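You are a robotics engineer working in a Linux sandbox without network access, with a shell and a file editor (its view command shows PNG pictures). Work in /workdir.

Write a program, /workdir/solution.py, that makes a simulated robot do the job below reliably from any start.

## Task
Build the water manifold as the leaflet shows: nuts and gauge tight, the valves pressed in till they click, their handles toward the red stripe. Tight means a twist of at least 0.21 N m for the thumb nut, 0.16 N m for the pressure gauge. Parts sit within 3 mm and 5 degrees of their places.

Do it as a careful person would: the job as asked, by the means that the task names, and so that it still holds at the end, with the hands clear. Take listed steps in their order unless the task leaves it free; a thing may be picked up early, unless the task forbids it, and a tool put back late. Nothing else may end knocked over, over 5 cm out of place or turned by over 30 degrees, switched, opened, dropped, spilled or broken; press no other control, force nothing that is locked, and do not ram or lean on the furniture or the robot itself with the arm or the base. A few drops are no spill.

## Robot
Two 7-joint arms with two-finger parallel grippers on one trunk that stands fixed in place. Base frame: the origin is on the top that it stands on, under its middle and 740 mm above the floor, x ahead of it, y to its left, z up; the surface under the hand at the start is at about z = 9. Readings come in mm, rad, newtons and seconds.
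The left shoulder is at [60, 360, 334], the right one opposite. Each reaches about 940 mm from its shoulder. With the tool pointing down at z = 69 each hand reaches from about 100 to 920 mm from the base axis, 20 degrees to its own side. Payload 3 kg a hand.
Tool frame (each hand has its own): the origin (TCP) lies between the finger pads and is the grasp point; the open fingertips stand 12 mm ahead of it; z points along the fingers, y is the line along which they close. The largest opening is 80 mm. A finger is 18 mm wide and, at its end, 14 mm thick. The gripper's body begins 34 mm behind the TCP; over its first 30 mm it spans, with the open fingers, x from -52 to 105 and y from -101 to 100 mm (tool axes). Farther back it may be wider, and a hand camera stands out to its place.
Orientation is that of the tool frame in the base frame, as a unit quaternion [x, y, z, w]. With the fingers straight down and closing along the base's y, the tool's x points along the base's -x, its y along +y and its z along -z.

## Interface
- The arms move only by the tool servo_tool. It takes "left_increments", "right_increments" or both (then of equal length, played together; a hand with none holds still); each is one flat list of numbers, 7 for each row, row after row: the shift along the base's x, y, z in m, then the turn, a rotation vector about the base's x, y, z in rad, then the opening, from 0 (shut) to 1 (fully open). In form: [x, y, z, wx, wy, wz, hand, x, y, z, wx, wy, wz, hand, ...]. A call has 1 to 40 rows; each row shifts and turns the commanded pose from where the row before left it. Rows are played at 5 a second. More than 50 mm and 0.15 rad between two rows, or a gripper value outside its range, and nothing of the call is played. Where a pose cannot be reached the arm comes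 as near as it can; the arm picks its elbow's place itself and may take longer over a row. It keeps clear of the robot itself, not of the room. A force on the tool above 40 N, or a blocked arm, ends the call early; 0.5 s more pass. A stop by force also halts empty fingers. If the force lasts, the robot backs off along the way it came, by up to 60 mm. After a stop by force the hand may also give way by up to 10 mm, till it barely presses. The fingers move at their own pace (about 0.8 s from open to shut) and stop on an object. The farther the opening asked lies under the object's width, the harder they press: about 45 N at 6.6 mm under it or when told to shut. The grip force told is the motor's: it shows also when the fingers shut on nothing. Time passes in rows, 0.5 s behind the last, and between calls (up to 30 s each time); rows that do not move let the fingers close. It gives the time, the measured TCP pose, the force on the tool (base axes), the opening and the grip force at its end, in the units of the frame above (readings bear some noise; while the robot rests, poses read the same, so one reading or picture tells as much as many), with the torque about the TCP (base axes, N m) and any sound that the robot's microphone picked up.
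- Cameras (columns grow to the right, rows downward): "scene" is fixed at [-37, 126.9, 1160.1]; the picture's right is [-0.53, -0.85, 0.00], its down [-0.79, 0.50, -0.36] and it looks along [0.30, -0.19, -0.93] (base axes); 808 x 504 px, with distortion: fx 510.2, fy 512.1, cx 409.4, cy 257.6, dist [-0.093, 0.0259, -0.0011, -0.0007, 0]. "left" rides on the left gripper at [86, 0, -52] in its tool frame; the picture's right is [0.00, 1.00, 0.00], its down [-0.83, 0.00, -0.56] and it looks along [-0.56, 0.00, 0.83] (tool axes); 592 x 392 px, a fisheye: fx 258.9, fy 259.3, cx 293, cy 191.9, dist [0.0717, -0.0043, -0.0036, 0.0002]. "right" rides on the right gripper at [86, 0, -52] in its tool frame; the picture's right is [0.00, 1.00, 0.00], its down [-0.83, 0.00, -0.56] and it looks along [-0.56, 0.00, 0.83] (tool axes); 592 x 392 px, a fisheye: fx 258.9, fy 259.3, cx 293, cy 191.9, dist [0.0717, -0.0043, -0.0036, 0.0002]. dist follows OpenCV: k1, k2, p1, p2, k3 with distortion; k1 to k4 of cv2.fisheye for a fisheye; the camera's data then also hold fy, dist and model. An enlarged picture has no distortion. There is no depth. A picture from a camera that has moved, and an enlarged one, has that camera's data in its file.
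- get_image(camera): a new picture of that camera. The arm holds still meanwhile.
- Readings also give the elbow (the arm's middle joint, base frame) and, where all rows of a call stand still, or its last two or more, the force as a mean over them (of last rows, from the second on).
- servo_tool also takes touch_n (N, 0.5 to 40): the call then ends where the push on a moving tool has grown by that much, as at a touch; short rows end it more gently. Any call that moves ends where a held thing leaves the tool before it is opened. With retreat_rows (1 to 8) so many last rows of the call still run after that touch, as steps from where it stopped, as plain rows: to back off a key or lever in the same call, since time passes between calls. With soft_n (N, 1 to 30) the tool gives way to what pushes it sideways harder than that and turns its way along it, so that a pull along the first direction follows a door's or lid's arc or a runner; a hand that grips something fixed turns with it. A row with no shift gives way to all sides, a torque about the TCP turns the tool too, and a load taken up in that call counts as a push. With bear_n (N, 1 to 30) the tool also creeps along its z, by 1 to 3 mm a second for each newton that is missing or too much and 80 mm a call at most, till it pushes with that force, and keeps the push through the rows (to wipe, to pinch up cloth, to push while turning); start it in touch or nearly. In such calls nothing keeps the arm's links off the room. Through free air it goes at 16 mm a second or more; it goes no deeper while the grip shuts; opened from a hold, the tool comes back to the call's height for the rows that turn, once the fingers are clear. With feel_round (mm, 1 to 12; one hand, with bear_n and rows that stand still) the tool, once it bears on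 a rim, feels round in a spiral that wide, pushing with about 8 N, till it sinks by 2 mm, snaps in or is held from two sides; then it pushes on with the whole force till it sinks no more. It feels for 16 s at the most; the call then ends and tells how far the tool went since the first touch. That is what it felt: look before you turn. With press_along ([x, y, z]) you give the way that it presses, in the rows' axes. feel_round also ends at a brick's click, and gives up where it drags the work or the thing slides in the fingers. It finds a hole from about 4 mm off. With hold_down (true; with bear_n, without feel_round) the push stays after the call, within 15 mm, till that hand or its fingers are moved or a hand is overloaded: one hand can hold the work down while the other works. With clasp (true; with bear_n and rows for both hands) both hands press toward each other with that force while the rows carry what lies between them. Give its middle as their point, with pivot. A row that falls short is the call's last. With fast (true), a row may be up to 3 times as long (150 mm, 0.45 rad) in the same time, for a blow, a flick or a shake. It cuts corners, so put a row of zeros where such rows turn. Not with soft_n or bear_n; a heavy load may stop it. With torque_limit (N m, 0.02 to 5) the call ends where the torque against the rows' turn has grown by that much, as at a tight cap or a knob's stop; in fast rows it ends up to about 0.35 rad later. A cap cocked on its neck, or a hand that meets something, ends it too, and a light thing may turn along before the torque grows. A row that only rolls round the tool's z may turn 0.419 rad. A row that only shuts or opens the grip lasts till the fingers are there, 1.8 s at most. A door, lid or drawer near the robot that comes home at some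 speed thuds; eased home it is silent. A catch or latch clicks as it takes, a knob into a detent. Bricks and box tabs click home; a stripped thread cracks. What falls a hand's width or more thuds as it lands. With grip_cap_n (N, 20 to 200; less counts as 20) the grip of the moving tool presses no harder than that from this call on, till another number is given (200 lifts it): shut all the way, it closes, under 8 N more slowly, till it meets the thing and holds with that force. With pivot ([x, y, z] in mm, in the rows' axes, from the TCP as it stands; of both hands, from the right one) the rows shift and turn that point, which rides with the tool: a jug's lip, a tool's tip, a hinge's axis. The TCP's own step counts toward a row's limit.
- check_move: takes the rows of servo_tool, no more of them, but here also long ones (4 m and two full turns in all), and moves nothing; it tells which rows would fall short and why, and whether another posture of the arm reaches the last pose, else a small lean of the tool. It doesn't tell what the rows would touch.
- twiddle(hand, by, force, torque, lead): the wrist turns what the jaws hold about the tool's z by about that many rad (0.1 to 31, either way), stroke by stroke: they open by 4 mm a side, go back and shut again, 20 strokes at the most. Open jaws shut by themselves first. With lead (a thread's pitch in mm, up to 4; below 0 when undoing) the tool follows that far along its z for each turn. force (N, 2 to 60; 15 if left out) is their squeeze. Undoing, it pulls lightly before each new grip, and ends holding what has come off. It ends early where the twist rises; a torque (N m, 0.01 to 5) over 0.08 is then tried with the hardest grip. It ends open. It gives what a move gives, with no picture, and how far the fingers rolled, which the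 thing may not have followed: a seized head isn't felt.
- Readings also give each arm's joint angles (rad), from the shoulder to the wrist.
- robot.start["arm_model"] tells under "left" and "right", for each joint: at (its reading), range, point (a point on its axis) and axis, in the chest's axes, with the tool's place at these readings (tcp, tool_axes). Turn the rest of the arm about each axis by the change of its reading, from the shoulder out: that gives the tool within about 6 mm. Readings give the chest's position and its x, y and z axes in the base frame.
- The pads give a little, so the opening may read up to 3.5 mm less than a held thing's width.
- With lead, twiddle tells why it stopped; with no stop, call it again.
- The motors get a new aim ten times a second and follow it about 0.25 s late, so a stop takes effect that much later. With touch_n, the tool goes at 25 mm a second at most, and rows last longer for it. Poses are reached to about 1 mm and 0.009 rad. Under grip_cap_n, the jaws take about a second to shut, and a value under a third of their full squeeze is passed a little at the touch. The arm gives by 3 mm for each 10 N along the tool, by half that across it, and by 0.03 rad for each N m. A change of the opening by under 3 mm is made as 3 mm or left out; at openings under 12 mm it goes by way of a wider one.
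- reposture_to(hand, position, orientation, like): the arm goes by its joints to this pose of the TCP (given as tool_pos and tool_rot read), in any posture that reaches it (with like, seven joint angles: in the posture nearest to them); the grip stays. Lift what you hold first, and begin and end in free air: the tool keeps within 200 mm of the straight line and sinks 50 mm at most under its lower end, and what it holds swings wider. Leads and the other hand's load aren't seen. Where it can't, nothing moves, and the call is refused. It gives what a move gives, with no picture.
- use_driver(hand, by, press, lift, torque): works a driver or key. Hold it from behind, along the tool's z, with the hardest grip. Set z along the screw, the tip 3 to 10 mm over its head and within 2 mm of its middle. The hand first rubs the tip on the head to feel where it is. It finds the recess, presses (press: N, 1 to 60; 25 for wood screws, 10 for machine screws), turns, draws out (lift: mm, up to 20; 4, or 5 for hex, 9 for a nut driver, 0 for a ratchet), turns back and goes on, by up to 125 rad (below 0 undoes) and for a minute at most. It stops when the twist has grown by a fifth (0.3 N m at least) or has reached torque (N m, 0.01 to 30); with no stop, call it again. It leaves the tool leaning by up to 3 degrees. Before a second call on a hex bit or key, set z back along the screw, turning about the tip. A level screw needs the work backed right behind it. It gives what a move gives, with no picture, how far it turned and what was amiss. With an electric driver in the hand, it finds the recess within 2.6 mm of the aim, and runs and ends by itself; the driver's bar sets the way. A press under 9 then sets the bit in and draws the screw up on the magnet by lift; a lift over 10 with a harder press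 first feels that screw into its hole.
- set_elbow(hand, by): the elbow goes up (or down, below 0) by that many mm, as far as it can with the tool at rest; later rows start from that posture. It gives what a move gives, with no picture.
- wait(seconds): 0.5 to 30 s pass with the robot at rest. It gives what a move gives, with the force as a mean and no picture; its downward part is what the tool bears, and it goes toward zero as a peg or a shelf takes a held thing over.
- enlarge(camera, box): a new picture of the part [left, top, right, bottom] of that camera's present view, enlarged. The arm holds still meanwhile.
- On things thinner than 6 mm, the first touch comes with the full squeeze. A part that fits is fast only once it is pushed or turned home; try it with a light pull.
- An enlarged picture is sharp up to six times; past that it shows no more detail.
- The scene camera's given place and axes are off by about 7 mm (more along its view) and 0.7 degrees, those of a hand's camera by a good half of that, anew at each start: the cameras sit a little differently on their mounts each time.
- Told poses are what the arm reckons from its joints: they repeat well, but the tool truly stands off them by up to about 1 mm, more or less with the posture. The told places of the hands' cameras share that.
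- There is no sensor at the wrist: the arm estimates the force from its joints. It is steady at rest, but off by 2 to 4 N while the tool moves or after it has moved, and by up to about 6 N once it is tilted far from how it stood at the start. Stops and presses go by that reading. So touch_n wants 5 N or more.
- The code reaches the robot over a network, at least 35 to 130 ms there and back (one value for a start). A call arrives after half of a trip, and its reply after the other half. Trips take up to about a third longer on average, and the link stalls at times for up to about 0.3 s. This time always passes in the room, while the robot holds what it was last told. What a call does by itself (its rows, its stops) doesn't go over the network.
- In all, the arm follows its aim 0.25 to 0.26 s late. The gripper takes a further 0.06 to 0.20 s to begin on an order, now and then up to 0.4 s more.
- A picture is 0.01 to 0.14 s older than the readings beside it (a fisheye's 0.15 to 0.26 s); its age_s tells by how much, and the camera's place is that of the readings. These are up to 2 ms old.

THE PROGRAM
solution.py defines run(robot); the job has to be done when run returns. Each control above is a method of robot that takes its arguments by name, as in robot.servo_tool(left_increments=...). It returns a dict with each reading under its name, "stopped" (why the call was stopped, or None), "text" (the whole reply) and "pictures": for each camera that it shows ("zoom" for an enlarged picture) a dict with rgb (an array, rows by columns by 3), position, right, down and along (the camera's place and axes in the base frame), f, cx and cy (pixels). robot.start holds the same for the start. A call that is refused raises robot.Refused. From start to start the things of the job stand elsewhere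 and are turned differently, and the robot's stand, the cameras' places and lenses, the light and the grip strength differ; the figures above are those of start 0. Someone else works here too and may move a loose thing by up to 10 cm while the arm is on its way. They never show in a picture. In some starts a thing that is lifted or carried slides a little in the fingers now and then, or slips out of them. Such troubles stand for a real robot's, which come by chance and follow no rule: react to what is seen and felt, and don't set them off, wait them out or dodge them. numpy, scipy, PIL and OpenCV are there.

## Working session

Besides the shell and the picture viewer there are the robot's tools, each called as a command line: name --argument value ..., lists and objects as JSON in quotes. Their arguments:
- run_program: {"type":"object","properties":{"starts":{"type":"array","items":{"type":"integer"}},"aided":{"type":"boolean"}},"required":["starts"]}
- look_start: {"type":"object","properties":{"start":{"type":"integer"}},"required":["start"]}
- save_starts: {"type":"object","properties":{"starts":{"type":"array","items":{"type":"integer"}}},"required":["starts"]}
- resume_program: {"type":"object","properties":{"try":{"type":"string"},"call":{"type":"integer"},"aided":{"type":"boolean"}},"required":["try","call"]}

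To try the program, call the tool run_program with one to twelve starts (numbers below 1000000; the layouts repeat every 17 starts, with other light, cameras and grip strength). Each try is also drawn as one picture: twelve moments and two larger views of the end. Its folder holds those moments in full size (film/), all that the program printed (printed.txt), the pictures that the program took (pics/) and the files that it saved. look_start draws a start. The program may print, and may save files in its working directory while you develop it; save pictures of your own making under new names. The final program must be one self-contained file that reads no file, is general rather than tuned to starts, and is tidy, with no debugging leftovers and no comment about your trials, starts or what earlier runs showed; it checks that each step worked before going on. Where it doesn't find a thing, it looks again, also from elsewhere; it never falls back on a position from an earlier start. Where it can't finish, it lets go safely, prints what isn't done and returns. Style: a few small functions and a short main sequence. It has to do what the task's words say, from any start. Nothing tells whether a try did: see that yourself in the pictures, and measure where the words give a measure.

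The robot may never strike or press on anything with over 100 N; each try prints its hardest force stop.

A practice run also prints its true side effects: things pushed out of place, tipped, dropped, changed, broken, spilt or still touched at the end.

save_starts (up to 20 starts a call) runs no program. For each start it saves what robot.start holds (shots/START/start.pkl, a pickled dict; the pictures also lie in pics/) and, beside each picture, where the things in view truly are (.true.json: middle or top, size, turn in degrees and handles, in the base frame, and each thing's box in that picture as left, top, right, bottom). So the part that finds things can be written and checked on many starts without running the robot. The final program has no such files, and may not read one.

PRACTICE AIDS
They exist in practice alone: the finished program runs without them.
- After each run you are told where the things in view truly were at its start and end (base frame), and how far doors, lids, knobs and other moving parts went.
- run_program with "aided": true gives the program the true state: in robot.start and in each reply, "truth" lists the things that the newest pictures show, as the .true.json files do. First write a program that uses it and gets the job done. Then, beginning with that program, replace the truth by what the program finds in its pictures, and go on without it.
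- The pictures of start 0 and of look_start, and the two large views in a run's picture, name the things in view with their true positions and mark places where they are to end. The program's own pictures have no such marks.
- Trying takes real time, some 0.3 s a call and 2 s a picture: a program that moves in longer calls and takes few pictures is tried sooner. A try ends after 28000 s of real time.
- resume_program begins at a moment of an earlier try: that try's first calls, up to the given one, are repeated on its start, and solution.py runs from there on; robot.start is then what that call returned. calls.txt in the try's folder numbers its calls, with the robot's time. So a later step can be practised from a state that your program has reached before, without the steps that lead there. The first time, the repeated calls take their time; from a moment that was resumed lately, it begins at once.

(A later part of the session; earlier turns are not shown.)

```bash
cd /workdir && cat build.sh && wc -l src/*.py && cat src/kin.py src/arm.py src/move.py
```

```text
#!/bin/bash
# usage: build.sh [extra dev files]
cd /workdir
for f in geom shapes view see kin arm move find plan work main; do [ -f src/$f.py ] && cat src/$f.py; done > solution.py
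for f in $([ $# -gt 0 ] && echo devlog.py) "$@"; do cat $f >> solution.py; done
python3 -c "import ast;ast.parse(open('/workdir/solution.py').read())"
  118 src/arm.py
  166 src/find.py
  118 src/geom.py
  101 src/kin.py
  203 src/main.py
  168 src/move.py
  191 src/plan.py
  149 src/see.py
   82 src/shapes.py
  102 src/view.py
  246 src/work.py
 1644 total


# ---------------------------------------------------------------- kinematics


class Chain:
    """The joints of one arm."""

    def __init__(self, model, chest):
        self.at, self.axis = np.array(model["at"]), unit(np.array(model["axis"]) @ chest[:3, :3].T)
        self.point = apply(chest, model["point"])
        self.low, self.high = (np.array(model["range"]) + (0.03, -0.03)).T
        self.tool = chest @ pose(model["tcp"], Rotation.from_matrix(np.array(model["tool_axes"]).T).as_matrix())
        self.rest = np.array([0, 0, 0, 2.1, 0, 1.0, (self.low[6] + self.high[6]) / 2])
        self.shunned = collections.deque(maxlen=10)

    def forward(self, q):
        """Tool poses, joint places and joint axes for rows of joint angles."""
        T = np.tile(np.eye(4), (len(q), 1, 1))
        points, axes = [], []
        for axis, point, angle in zip(self.axis, self.point, (q - self.at).T):
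            points.append(T[:, :3, :3] @ point + T[:, :3, 3])
            axes.append(T[:, :3, :3] @ axis)
            step = np.tile(np.eye(4), (len(q), 1, 1))
            step[:, :3, :3] = Rotation.from_rotvec(angle[:, None] * axis).as_matrix()
            step[:, :3, 3] = point - step[:, :3, :3] @ point
            T = T @ step
        return T @ self.tool, np.stack(points, 1), np.stack(axes, 1)

    def follow(self, goals, q, rounds=40):
        """Joint angles near q that reach the goals, and whether they do."""
        q = np.clip(q, self.low, self.high)
        for k in range(rounds + 1):
            T, points, axes = self.forward(q)
            turn = Rotation.from_matrix(goals[:, :3, :3] @ T[:, :3, :3].swapaxes(1, 2)).as_rotvec()
            error = np.hstack([(goals - T)[:, :3, 3] / 400, turn])
            if k == rounds:
                return q, np.abs(error).max(1) < 0.003
            J = np.concatenate([np.cross(axes, T[:, None, :3, 3] - points) / 400, axes], 2).swapaxes(1, 2)
            room = np.clip(np.stack([q - self.low, self.high - q]) + 0.08, 0, 0.6)
            ease = (k < rounds - 8) * np.clip(
                (self.rest - q) * [.02, 0, .15, 0, .05, 0, .02] + 0.03 * (1 / room[0] - 1 / room[1]), -0.3, 0.3)
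            wanted = error[..., None] - J @ ease[..., None]
            move = ease + (J.swapaxes(1, 2) @ np.linalg.solve(J @ J.swapaxes(1, 2) + 1e-3 * np.eye(6), wanted))[..., 0]
            q = np.clip(q + move / np.maximum(1, np.abs(move).max(1, keepdims=True) / 0.4), self.low, self.high)

    def strain(self, q):
        """How awkward a posture is: far from rest, near a limit, or with the elbow or the wrist nearly straight."""
        room = np.minimum(q - self.low, self.high - q)
        return ((q - self.rest) ** 2 @ [.1, .1, .3, .1, .15, .1, .05] + (np.maximum(0.3 - room, 0) ** 2).sum(-1) * 25
                + np.maximum(1.1 - q[..., 3], 0) ** 2 * 50 + np.maximum(0.3 - q[..., 5], 0) * 8)

    def doubtful(self, q):
        """The added cost of swinging to a posture: it may fold the wrist onto the shoulder, or have failed lately."""
        return (25 * (q[..., 3] + np.maximum(0.2 * np.abs(np.sin(q[..., 2])), 0.17 * (q[..., 5] < 0)) > 3.0)
                + sum(np.where(np.abs(q - shunned)[..., :4].max(-1) < 0.1, np.inf, 0) for shunned in self.shunned))

    def postures(self, goals):
        """For each goal the postures that reach it, at many rolls of the last joint (nan: none)."""
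        (tool,), (points,), (axes,) = self.forward(np.zeros((1, 7)))
        signs, roll = axes.sum(1).round(), np.linspace(self.low[6], self.high[6], 48)
        unroll = np.array([tool[:3, :3] @ apply(spin(-axes[6], angle), np.eye(3)).T for angle in roll])
        R = goals[:, None, :3, :3] @ unroll
        wrist = goals[:, None, :3, 3] + R @ (points[5] - points[6]) + (goals[:, None, :3, :3] @ ((points[6] - tool[:3, 3]) @ tool[:3, :3]))
        x, y, z = np.einsum("nkij,nki->jnk", R, points[1] - wrist)
        upper, lower = (points[[1, 5]] - points[3]) @ [1, 0, 1j]
        with np.errstate(invalid="ignore"):
            elbow = np.angle(lower / upper) % (2 * np.pi) - np.arccos(
                (abs(upper) ** 2 + abs(lower) ** 2 - x * x - y * y - z * z) / abs(2 * upper * lower))
            back = upper * np.exp(1j * elbow) - lower
            across = np.sqrt(back.real ** 2 - y * y) * np.array([1, -1])[:, None, None]
        twist, tip = np.angle(back.real * (across - 1j * y)), np.angle((x + 1j * z) * (across - 1j * back.imag) / 1j) + np.pi / 2
        forearm = np.nan_to_num(np.stack(np.broadcast_arrays(elbow, twist, tip), -1))
        R = R @ Rotation.from_euler("YZY", forearm.reshape(-1, 3)).inv().as_matrix().reshape(*twist.shape, 3, 3)
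        q = [np.stack(np.broadcast_arrays(np.arctan2(s * R[..., 1, 2], s * R[..., 0, 2]), s * np.arccos(R[..., 2, 2].clip(-1, 1)),
                                          np.arctan2(s * R[..., 2, 1], -s * R[..., 2, 0]), elbow, twist, tip, roll * signs[6]), -1)
             for s in (1, -1)]
        return np.concatenate(np.concatenate(q), 1) * signs

    def solve(self, goals):
        """The easiest posture for each goal and its strain (inf: out of reach)."""
        goals = np.array(goals).reshape(-1, 4, 4)
        q = self.postures(goals)
        strain = np.where(((q >= self.low) & (q <= self.high)).all(2), self.strain(q) + self.doubtful(q), np.inf)
        q, strain = np.nan_to_num(q[np.arange(len(q)), strain.argmin(1)]), strain.min(1)
        eased, reached = self.follow(goals, q, 16)
        less = np.where(reached, self.strain(eased) + self.doubtful(eased), np.inf)
        return np.where((less < strain)[:, None], eased, q), np.minimum(less, strain)

    def links(self, q):
        """Centres of balls that enclose the arm: two at the shoulder, three to the elbow, four to the wrist, then its bulges."""
        T, points, axes = self.forward(q)
        shoulder, elbow, wrist = points[:, 1], points[:, 3], points[:, 5]
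        _, across, upper, hinge, fore, inward, _ = axes.swapaxes(0, 1) * -np.sign(self.point[0, 1])
        return np.stack([*(shoulder + k * across for k in (-75, 75)), *(shoulder + (elbow - shoulder) * k for k in (.3, .65, 1)),
                         *(elbow + (wrist - elbow) * k for k in (.25, .5, .75, 1)), T[:, :3, 3] - 205 * T[:, :3, 2],
                         shoulder + 200 * upper, elbow - 50 * hinge, elbow + 50 * hinge,
                         wrist - 260 * fore, wrist - 100 * fore + 50 * inward, wrist + 65 * inward], 1)

    def tools(self, q):
        return self.forward(q)[0]


# ---------------------------------------------------------------- the arms

LINK_RADIUS, ARMS_APART, BERTH, SWAY = 68, 200, 25, 0.5
BALL = [Solid(None, LINK_RADIUS * 1.12 * unit(np.array(list(itertools.product((-1, 0, 1), repeat=3)))))]


class Trouble(Exception):
    """A step did not work."""


class NoWay(Trouble):
    """An arm does not get to where it should."""


class Arm:
    """One arm with its gripper and its camera."""

    def __init__(self, robot, readings, name):
        self.robot, self.readings, self.name = robot, readings, name
        chest = pose(readings["chest position"], np.array(readings["chest axes"]).T)
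        self.chain = Chain(readings["arm_model"][name], chest)
        self.foot = (FOOT, shift(*self.chain.point[0, :2]))
        self.lens = View(readings["pictures"][name])
        self.camera = inv(self.T) @ self.lens.told
        self.mount = np.eye(4)
        self.opening = self.gap
        self.load, self.hold, self.width, self.sure = None, None, 0, False

    def read(self, what):
        return np.array(self.readings[f"{self.name}_{what}"], float)

    @property
    def T(self):
        return pose(self.read("tool_pos"), Rotation.from_quat(self.read("tool_rot")).as_matrix())

    @property
    def q(self):
        return self.read("joint angles")

    @property
    def gap(self):
        return float(self.read("finger_gap"))

    def shape(self, sway=0.0):
        """The hand and what it holds, which may tip by so much between the fingers, in the tool frame."""
        load = [Solid(None, np.vstack([apply(spin(Y, tip) @ inv(self.hold), self.load.kind.corners) for tip in (-sway, 0, sway)]))
                ] if self.load else []
        return hand_shape(round(self.gap)) + load

    def body(self, q):
        """The whole arm in a posture, as things."""
        return [(self.shape(), self.chain.tools(q[None])[0])] + [(BALL, pose(p)) for p in self.chain.links(q[None])[0]]

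    def call(self, control, **arguments):
        try:
            reply = getattr(self.robot, control)(**arguments)
        except self.robot.Refused as refusal:
            raise NoWay(f"{control} was refused: {refusal}") from None
        self.readings.update(reply)
        if self.load and (sounds := re.findall("heard: (snap|click|pop)", reply["text"])):
            self.load.clicked = sounds[-1] != "pop"
        if self.load and "left the tool" in (reply["stopped"] or ""):
            raise Trouble(f"the {self.load.kind.name} has slipped out")
        return reply

    def play(self, step, turn, count, control="servo_tool", **guards):
        row = [*np.divide(step, 1000), *turn, min(self.opening / 80, 1)]
        return self.call(control, **{f"{self.name}_increments": [float(v) for v in row] * count}, **guards)

    def check_reach(self, step):
        """See that the tool can be shifted by so much."""
        text = self.play(step, (0, 0, 0), 1, "check_move")["text"]
        if any(float(short) > 3 for short in re.findall(r"short by ([\d.]+) mm", text)):
            raise NoWay(f"the {self.name} arm does not reach so far")

    def rest(self, seconds=0.5):
        return self.call("wait", seconds=seconds)

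    def grip(self, opening):
        self.opening = opening
        return self.play((0, 0, 0), (0, 0, 0), 3)

    def slide(self, goal, pace=5.0, **guards):
        """Move the tool straight to a pose, pace mm a row; the reply tells of a stop."""
        step, turn = (goal - self.T)[:3, 3], rotvec(goal @ inv(self.T))
        count = int(min(40, max(norm(step) / pace, norm(turn) * 100 / pace) + 1))
        return self.play(step / count, turn / count, count, **guards)

    def swing(self, q):
        """Move by the joints to the posture q; with a load, in halves where the whole way is refused."""
        goal = self.chain.tools(q[None])[0]
        try:
            reply = self.call("reposture_to", hand=self.name, position=goal[:3, 3].tolist(), like=q.tolist(),
                              orientation=Rotation.from_matrix(goal[:3, :3]).as_quat().tolist())
        except NoWay:
            if self.load and np.abs(q - self.q).max() > 0.3:
                self.swing((self.q + q) / 2)
                return self.swing(q)
            self.chain.shunned.append(q)
            raise
        if reply["stopped"]:
            self.sure = False
            self.slide(shift(z=50) @ self.T, touch_n=12)
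        if reply["stopped"] or apart(self.T, goal)[0] > 8:
            raise NoWay(f"the {self.name} arm stopped on its way: {reply['stopped']}")

    def picture(self, points=None):
        """A picture from the hand, enlarged on the points if some are given."""
        if points is None:
            return View(self.call("get_image", camera=self.name)["pictures"][self.name], self.mount)
        pixels = self.lens.project(points, self.T @ self.camera @ self.mount)
        size = np.array(self.lens.rgb.shape[1::-1])
        middle = np.clip((pixels.min(0) + pixels.max(0)) / 2, 30, size - 30)
        half = np.clip(np.ptp(pixels, axis=0) / 2 + 12, 45, 170)
        frame = np.concatenate([np.maximum(middle - half, 0), np.minimum(middle + half, size)])
        return View(self.call("enlarge", camera=self.name, box=[int(v) for v in frame])["pictures"]["zoom"], self.mount)


# ---------------------------------------------------------------- free moves

DOWN = spin(Y, np.pi)


class Cell:
    """The arms and what is known of the room."""

    def __init__(self, robot):
        readings = dict(robot.start)
        self.arms = [Arm(robot, readings, name) for name in ("left", "right")]
        self.fixtures = [(TABLE, np.eye(4)), (POLE, np.eye(4)), (BALL, pose(readings["pictures"]["scene"]["position"]))]
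        self.unseen = [([box(None, (100, 900), (-900, 1100), (0, 130)), box(None, (560, 900), (-900, 1100), (0, 255))],
                        np.eye(4)), (WALLS, shift(280, min(290, self.arms[1].T[1, 3] + 670)))]
        self.parts = []
        self.plate = None
        self.rng = np.random.default_rng(0)

    def other(self, arm):
        return self.arms[arm is self.arms[0]]

    def things(self, without=None):
        """All that stands still."""
        held = [arm.load for arm in self.arms]
        return (self.fixtures + [arm.foot for arm in self.arms]
                + [(p.kind.shape, p.T) for p in self.parts if p.T is not None and p not in [without, *held]])

    def look(self, arm, points=None):
        """A picture from a hand that knows where the robot itself is in it."""
        view = arm.picture(points)
        view.arm, view.tool, other = arm, view.told @ inv(arm.camera), self.other(arm)
        view.robot = ([(hand_shape(round(arm.gap))[:3], view.tool), (hand_shape(round(other.gap)), other.T)]
                      + arm.body(arm.q)[1:8] + other.body(other.q)[1:])
        return view

    def room(self, arm, q, shape=None, without=None):
        """How much room the hand, its load and the links have in each posture, wherever the other arm is."""
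        other, shape, things = self.other(arm), shape or arm.shape(SWAY), self.things(without) + self.unseen
        tools, links = arm.chain.tools(q), arm.chain.links(q)
        own = [(BALL, pose(arm.chain.point[1]))] + [(BALL, shifts(links[:, k])) for k in (2, 3, 4, 5)]
        return np.min([gaps(shape, tools, things + own, 100),
                       gaps(shape, tools, [other.foot, (BALL, pose(other.chain.point[1]))], 100) - 12,
                       arms_room(links, other.chain.point[1]),
                       links_room(links[:, 2:], [thing for thing in things if thing is not arm.foot])], 0)

    def between(self, arm, q, theirs):
        """The room between an arm in each posture and the other arm in the posture theirs."""
        hand, *balls = self.other(arm).body(theirs)
        shape, tools, links = arm.shape(), arm.chain.tools(q), arm.chain.links(q)
        return np.min([gaps(shape, tools, [hand], 100), gaps(shape, tools, balls, 100) - 12, links_room(links, [hand]) - 12,
                       *(arms_room(links, T[:3, 3]) for _, T in balls[:9])], 0)

    def room_now(self, arm, q, shape=None):
        return np.minimum(self.room(arm, q, shape), self.between(arm, q, self.other(arm).q))


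def arms_room(links, point):
    """The room between links and a point of the other arm; the distance that the robot keeps has a berth in it."""
    beyond = norm(links[:, :9] - point, axis=2).min(1) - ARMS_APART
    return 2 * beyond + BERTH * (beyond > 0)


def links_room(links, things):
    return np.min([solid.height(apply(inv(T), links)).max(2).min(1) for solids, T in things for solid in solids], 0) - LINK_RADIUS


def grow_way(cell, arm, ends, free):
    """Postures in short free steps from one end to the other: two trees grow toward each other till they meet."""
    trees, stride = [[[end]] for end in ends], np.array([.05, .05, .05, .05, .1, .1, .12])
    for turn in range(80):
        mine, theirs = trees[turn % 2], trees[1 - turn % 2]
        tips, others = np.array([way[-1] for way in mine]), np.array([way[-1] for way in theirs])
        closest = np.argsort(norm((others[:, None] - tips) / stride, axis=2).min(1))[:3]
        aims = ends[0] + cell.rng.random((24, 1)) * (ends[1] - ends[0]) + cell.rng.normal(size=(24, 7)) * (0.4 + turn / 60)
        aims = np.vstack([others[closest], others[-4:], aims.clip(arm.chain.low, arm.chain.high)])
        nearest = norm((aims[:, None] - tips) / stride, axis=2).argmin(1)
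        shares = np.arange(1, 13)[:, None] / np.abs((aims - tips[nearest]) / stride).max(1).clip(1)
        lines = tips[nearest] + shares.clip(0, 1)[..., None] * (aims - tips[nearest])
        for k, count in enumerate(free(lines.reshape(-1, 7)).reshape(12, -1).cumprod(0).sum(0)):
            if count and k < len(closest) and shares[count - 1, k] >= 1:
                return (mine[nearest[k]] + theirs[closest[k]][::-1])[::1 - 2 * (turn % 2)]
            if count:
                mine.append(mine[nearest[k]] + [lines[count - 1, k]])
    arm.chain.shunned.append(ends[1])
    raise NoWay(f"the {arm.name} arm has no free way")


def swing_to(cell, arm, goal):
    """Bring an arm to a posture by straight moves of its joints that touch nothing."""
    def free(q):
        away = np.abs(q[:, None] - ends)[..., :4].max(2)
        return ((cell.room_now(arm, q) > (rooms - 3 + 50 * away).min(1).clip(None, BERTH))
                & (arm.chain.tools(q)[:, 2, 3] > lowest - 20) & ((arm.chain.doubtful(q) == 0) | (away.min(1) < 0.25)))

    def straight(a, b):
        q = np.linspace(a, b, int(np.abs(b - a).max() / 0.04) + 3)
        places = arm.chain.tools(q)[:, :3, 3]
        return (places[:, 2].min() > places[[0, -1], 2].min() - 35
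                and norm(places - np.linspace(*places[[0, -1]], len(q)), axis=1).max() < (50 if arm.load else 170)
                and free(q).all())

    ends = np.array([arm.q, goal])
    rooms, lowest = cell.room_now(arm, ends), arm.chain.tools(ends)[:, 2, 3].min()
    if cell.room_now(arm, ends, arm.shape(0.1))[1] < 1 or arm.chain.doubtful(goal) == np.inf:
        raise NoWay(f"the {arm.name} arm has no room there")
    way = list(ends) if straight(*ends) else grow_way(cell, arm, ends, free)
    while len(way) > 1:
        way = way[next((k for k in range(len(way) - 1, 1, -1) if straight(way[0], way[k])), 1):]
        arm.swing(way[0])


def first_that_works(action, options):
    """Carry out the action with the first of the options with which it works; that option."""
    for option in options:
        with contextlib.suppress(NoWay):
            action(*option)
            return option
    raise NoWay("no way was found")


def park(cell, arm, theirs):
    """Fold an arm up, out of the way of the postures that the other is going to pass; that one first leaves its shoulder free."""
    other, folds = cell.other(arm), [(-0.5, 0, 2.4), (-0.9, 0, 2.4), (-0.8, 0, 2.0), (-0.35, 1.2, 1.8), (-0.35, -1.2, 1.8)]
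    q = np.array([[a, lean, twist, bend, 0, np.pi - lean - bend, roll] for a in np.radians(np.arange(-90, 91, 10))
                  for lean, twist, bend in folds for roll in (-1.5, 0) if abs(a + twist) < 1.6])
    rooms = np.array([cell.between(arm, q, posture) for posture in theirs])
    aside = norm(arm.chain.tools(q)[:, None, :2, 3] - other.chain.links(theirs[-1][None])[..., :2], axis=2).min(1)
    q = q[np.argsort(np.abs(q - arm.q).sum(1) + 100 / rooms.clip(10).min(0) + 300 / rooms[-1].clip(1) + (350 - aside).clip(0) / 70)]
    if np.abs(q[0] - arm.q).max() > 0.1:
        if arms_room(other.chain.links(other.q[None]), arm.chain.point[1]) < 200:
            with contextlib.suppress(NoWay):
                swing_to(cell, other, other.q - (0.25, 0.1, 0, 0, 0, 0, 0))
        first_that_works(swing_to, [(cell, arm, posture) for posture in q[cell.room_now(arm, q) > 10][:4]])


def travel(cell, arm, q):
    """Bring an arm to a posture through free air; the other arm makes way."""
    other, swept = cell.other(arm), np.linspace(arm.q, q, 6)[1:]
    if (cell.between(arm, swept, other.q) < [35, 35, 35, 35, 70]).any():
        with contextlib.suppress(NoWay):
            park(cell, other, swept)
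    swing_to(cell, arm, q)


def viewpoints(cell, arm, target, distance, leans):
    """Tool poses and postures that look at a point, the direction of each look, and its cost."""
    sight = apply(arm.camera, [0, -0.12 * distance, distance])
    tools = np.array([pose(target) @ spin(Z, yaw) @ spin(Y, 0.48 - lean) @ DOWN @ pose(-sight)
                      for lean in leans for yaw in np.radians(np.arange(0, 360, 30) + cell.rng.uniform(0, 30))])
    q, strain = arm.chain.solve(tools)
    ways = unit((tools @ arm.camera)[:, :3, 3] - target)
    hidden = first_hit(cell.things(), target + 50 * ways, ways)[0] < distance
    cost = strain + 0.3 * np.abs(q - arm.q).max(1) + 10 * hidden + np.where(cell.room(arm, q) < BERTH, np.inf, 0)
    return tools, q, ways, cost


def go_look(cell, arms, target, distance, leans, extra=lambda tools, ways: 0):
    """Bring the best placed of the arms to where its camera looks at a point; that arm."""
    options = []
    for arm, farther in itertools.product(arms, (0, 130)):
        tools, q, ways, cost = viewpoints(cell, arm, np.array(target, float), distance + farther, leans)
        options += zip(cost + extra(tools, ways) + farther / 20, itertools.repeat(arm), q)
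    options.sort(key=lambda option: option[0])
    _, arm, _ = first_that_works(travel, [(cell, arm, q) for cost, arm, q in options[:8] if cost < 40])
    arm.rest()
    return arm
```

```bash
cd /workdir && cat src/plan.py
```

```text
# ---------------------------------------------------------------- the parts and how they can be held

SPARE, TIGHT, BACK = 12, 6, 60


def pinches(point, closing, width, cost, depths=(0, 4, 8)):
    """Grasps across a thing from all sides: the tool's pose in the thing's frame, the width and the cost."""
    first = -Z if abs(closing[2]) < 0.5 else np.cross(Y, closing)
    for y, angle, depth in itertools.product((closing, -closing), np.radians(np.arange(0, 360, 15)), depths):
        z = apply(spin(y, angle), first)
        yield pose(point - depth * z, np.array([np.cross(y, z), y, z]).T), width, cost + depth ** 2 / 50


def round_pinches(point, width, cost, depths=(0, 4, 8), step=30):
    for angle in np.radians(np.arange(0, 180, step)):
        yield from pinches(point, apply(spin(Z, angle), X), width, cost, depths)


class Kind(Looks):
    """A kind of part: how it looks, lies, is held and goes in."""

    def __init__(self, name, shape, step, ups, turns, grasps, lean):
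        super().__init__(shape, step)
        self.name, self.ups, self.lean = name, ups, lean
        self.hover = shift(z=35 + 0.6 * self.radius)
        self.turns = np.array([spin(Z, 2 * np.pi * k / turns) for k in range(turns)])
        self.grasps, self.widths, self.costs = (np.array(column) for column in zip(*grasps))
        itself = [(shape, np.eye(4))]
        fits = (self.room_for(2, np.eye(4), itself) > 0) & (gaps(LENS, self.grasps, itself) > 0)
        self.grasps, self.widths, self.costs = self.grasps[fits], self.widths[fits], self.costs[fits]

    def room_for(self, spare, T, things):
        """The room that a hand, opened by so much more than needed, has at each grasp of a part at T."""
        room = np.zeros(len(self.grasps))
        for width in set(self.widths):
            room[self.widths == width] = gaps(hand_shape(min(80, int(width) + spare), BACK), T @ self.grasps[self.widths == width], things, 12)
        return room

    def beside(self, hold, width):
        """The added cost of each grasp while the other hand has this hold; cameras and wrists need a wider berth."""
        hand = hand_shape(width + SPARE, BACK)
        room = np.min([gaps(mine, self.grasps, [(theirs, hold)], berth + 12) - berth for k, berth in ((3, 11), (5, 28))
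                       for mine, theirs in ((hand, [hand[k]]), ([hand[k]], hand))] + [self.room_for(SPARE, np.eye(4), [(hand, hold)])], 0)
        return np.where(room > 3, (12 - room) / 4, np.inf)

    @functools.cache
    def beside_grasp(self, k):
        return self.beside(self.grasps[k], int(self.widths[k]))


def bar_kind(colour):
    grasps = [grasp for y in (8, -20, 36, -50, 66) for grasp in pinches((0, y, 20), X, 29, (y - 8) ** 2 / 300, (0, 6, 11))]
    grasps += [*pinches((0, 8, 15), Z, 30, 1, (2,)), *pinches((0, -52, 15), Z, 30, 5, (2,))]
    grasps += [grasp for way in (Z + X, Z - X) for grasp in pinches((0, 8, 15), unit(way), 41, 9, (2, 7))]
    grasps += [grasp for y in PORTS[1:] for grasp in round_pinches((0, y, 42.5), 28, 4, (0,))]
    return Kind(f"{colour} bar", bar_shape(colour), 8, [Z, X, -X], 1, grasps, 0.8)


def valve_kind(colour):
    grasps = [*round_pinches(Z * 4.5, 15, 0.5, step=15), *round_pinches(Z * 62, 22, 4, step=15), *pinches(Z * 33.4, Z, 67, 2),
              *pinches(Z * 44, Y, 23, 0), *pinches((6, 0, 44), X, 35, 1), *pinches((6, 0, 30), X, 35, 1)]
    grasps += [grasp for x in (-6, 6) for grasp in pinches((x, 0, 33.4), Z, 67, 3.5, (4, 8))]
    return Kind(f"{colour} valve", valve_shape(colour), 3.5, [Y, -Y, X, Z, -Z], 1, grasps, 0.28)


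def strap_kind():
    """The strap is never held so that it points at the hand's camera."""
    grasps = [grasp for x in (0, -25, 25, -50, 50) for grasp in pinches((x, 0, 13), Y, 24, abs(x) / 40, (2, 5, 8))
              if abs(apply(grasp[0], LENS[0].points[0])[2] - 13) > 25]
    grasps += [grasp for x in (0, -42, 42) for grasp in pinches((x, 0, 13), Z, 8, 1, (2,))]
    return Kind("strap", STRAP, 4.5, [Z, -Z, Y], 2, grasps, 0.8)


@functools.cache
def kinds():
    gauge = [*round_pinches(Z * 31, 50, 0, (0, 4, 12)), *round_pinches(Z * 8, 19, 1, (0, 4)), *pinches(Z * 21, Z, 42, 3, (0,))]
    nut = [*round_pinches(Z * 13, 31, 0, (2.5, 8)), *round_pinches(Z * -2, 17, 2, (0,))]
    return {kind.name: kind for kind in [
        bar_kind("red"), bar_kind("blue"), valve_kind("red"), valve_kind("blue"), strap_kind(),
        Kind("gauge", GAUGE, 4, [Z, -Z, X + Z], 12, gauge, 0.1), Kind("nut", NUT, 3, [Z, -Z, X], 12, nut, 0.1)]}


class Part:
    def __init__(self, kind, T=None):
        self.kind, self.T, self.step, self.missed = kind, T, None, []
        self.clicked = self.fast = False
        self.tries = self.doubts = 0

    @property
    def middle(self):
        return apply(self.T, self.kind.centre)


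# ---------------------------------------------------------------- choosing grasps

HANDOVER = 4


def reach_costs(cell, arm, tools, aside, without=None):
    """Postures for tool poses shifted aside, and the cost of reaching those, the poses themselves, and drawing back."""
    if not len(tools):
        return np.zeros((0, 7)), np.zeros(0)
    q_aside, cost = arm.chain.solve(aside)
    q, reached = arm.chain.follow(tools, q_aside, 16)
    cost += 16 * ~arm.chain.follow(tools @ shift(z=-BACK), q_aside, 8)[1]
    wrist = hand_shape(40)[-1:]
    room = np.minimum(cell.room(arm, q, wrist, without=without), cell.room(arm, q_aside, wrist, without=without))
    room = np.min([room, *(gaps(hand_shape(40), poses, [cell.other(arm).foot]) - 27 for poses in (aside, tools))], 0)
    return q_aside, np.where(reached & (room > 5), (cost + arm.chain.strain(q)) / 2 + 25 / room.clip(5), np.inf)


def placings(cell, arm, part, goals, holds, widths):
    """For each hold the cost of putting the part at its best goal, which goal that is, and the posture above it."""
    kind, tools = part.kind, goals[None] @ holds[:, None]
    room = np.array([gaps(hand_shape(int(width) + TIGHT, BACK), row, cell.things(part), 10) if -hold[2, 2] > math.cos(kind.lean)
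                     else np.zeros(len(goals)) for row, hold, width in zip(tools, holds, widths)])
    cost, q = np.full(room.shape, np.inf), np.zeros((*room.shape, 7))
    q[room > 0.8], cost[room > 0.8] = reach_costs(cell, arm, tools[room > 0.8], kind.hover @ tools[room > 0.8], part)
    best = cost.argmin(1)
    return cost.min(1) + 20 * (1 + holds[:, 2, 2]), best, q[np.arange(len(holds)), best]


def prospects(cell, part, goals):
    """For each arm what each grasp will cost till the part is at a goal, with one handover at most."""
    kind = part.kind
    direct = {arm: placings(cell, arm, part, goals, kind.grasps, kind.widths)[0] + kind.costs for arm in cell.arms}
    upright = np.flatnonzero(kind.grasps[:, 2, 2] < -0.99)
    return {arm: np.min([direct[arm]] + [kind.costs + HANDOVER + kind.beside_grasp(int(k)) + direct[cell.other(arm)][k]
                                         for k in upright if direct[cell.other(arm)][k] < np.inf], 0)
            for arm in cell.arms}


def pickings(cell, part, goals):
    """The ways to pick a part up that lead to a goal, best first: arm, grasp, opening and the posture before it."""
    kind, options, later = part.kind, [], prospects(cell, part, goals)
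    wide, narrow = (kind.room_for(spare, part.T, cell.things(part)) for spare in (SPARE, TIGHT))
    ks = np.flatnonzero(narrow > 1)
    for arm in cell.arms:
        tools = part.T @ kind.grasps[ks]
        postures, costs = reach_costs(cell, arm, tools, tools @ shift(z=-BACK), part)
        costs += (3 - wide[ks]).clip(0, 5) + 3 * (1 + tools[:, 2, 2]) + cell.rng.random(len(ks)) * 3 * (part.tries - 1)
        costs += sum(8 * (np.abs(tools - T) / [1, 1, 1, 60] < 0.2).all((1, 2)) for T in part.missed)
        for i in np.argsort(costs + np.minimum(later[arm][ks], 12))[:min(30, np.isfinite(costs).sum())]:
            k = int(ks[i])
            twice = kind.costs[k] + HANDOVER + np.min(kind.beside_grasp(k) + later[cell.other(arm)])
            opening = kind.widths[k] + (SPARE if wide[k] > min(2, narrow[k] - 0.5) else TIGHT)
            options.append((costs[i] + min(later[arm][k], twice), arm, k, opening, postures[i]))
    return [option[1:] for option in sorted(options, key=lambda option: option[0]) if option[0] < 60]


def draggings(cell, part):
    """The ways to slide a part to where more grasps reach it, best first: arm, shift and the posture over the part."""
    kind, things, options = part.kind, cell.things(part), []
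    top = apply(part.T, kind.heart) * [1, 1, 0] + Z * apply(part.T, kind.corners)[:, 2].max()
    tools = np.array([pose(top) @ spin(Z, yaw) @ pose(turn=lean) @ DOWN @ shift(z=-12) for yaw in np.radians(np.arange(0, 360, 30))
                      for lean in np.array([0 * X, X, -X, Y, -Y, 2 * Y, -2 * Y]) * 0.3])
    starts = [(arm, *reach_costs(cell, arm, tools, shift(z=BACK) @ tools, part)) for arm in cell.arms]
    for angle, length in itertools.product(np.radians(np.arange(0, 360, 20)), (40, 90, 180)):
        way = apply(spin(Z, angle), length * X)
        path = shifts(np.linspace(0, way, 10))
        room = gaps(kind.shape, path @ part.T, things[1:])
        rubs, (x, y, _) = room.min() < min(room[0] - 0.5, 4), part.middle + way
        if (length == 40 or not rubs) and x > 110 and abs(y - cell.plate.T[1, 3]) < 700:
            gain = np.sqrt((kind.room_for(SPARE, path[-1] @ part.T, things) > 2).mean()) * 60 - length / 40
            gain = gain / 4 + room.min() - 20 if rubs else gain
            clear = gaps(hand_shape(0, BACK), path[:, None] @ tools, things, 10).reshape(10, -1).min(0)
            for arm, postures, costs in starts:
                costs = costs + reach_costs(cell, arm, tools, path[-1] @ tools, part)[1] + 30 * (1 + tools[:, 2, 2])
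                costs = np.where(clear > 3, costs - clear / 3 + 3 * cell.rng.random(len(tools)), np.inf)
                options.append((costs.min() - gain, arm, way, postures[costs.argmin()]))
    return [option[1:] for option in sorted(options, key=lambda option: option[0]) if option[0] < 60]


def meeting(cell, giver, grasp):
    """Where the giver should hold its part for the other hand to take a grasp: the cost and both postures."""
    taker = cell.other(giver)
    poses = np.tile(np.eye(4), (3000, 1, 1))
    poses[:, :3, :3] = Rotation.random(3000, random_state=0).as_matrix()
    poses[:, :3, 3] = cell.rng.uniform((280, -170, 130), (470, 170, 270), (3000, 3)) - poses[:, :3, :3] @ giver.load.kind.centre
    ease = sum(((poses @ hold)[:, :3, 2] * unit(poses[:, :3, 3] - arm.chain.point[0] - 200 * Z)).sum(1)
               for arm, hold in ((giver, giver.hold), (taker, grasp)))
    poses = poses[np.argsort(-ease)[:120]]
    q_giver, cost = giver.chain.solve(poses @ giver.hold)
    q_taker, more = reach_costs(cell, taker, poses @ grasp, poses @ grasp @ shift(z=-BACK))
    room = np.minimum(cell.room(giver, q_giver), gaps(hand_shape(80, BACK), poses @ grasp, cell.things()))
    links = norm(giver.chain.links(q_giver)[:, :9, None] - taker.chain.links(q_taker)[:, None, :9], axis=3).min((1, 2))
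    cost = np.where((room > BERTH) & (links > ARMS_APART + 50), cost + more + poses[:, 2, 3] / 100, np.inf)
    k = cost.argmin()
    return cost[k], q_giver[k], q_taker[k]
```

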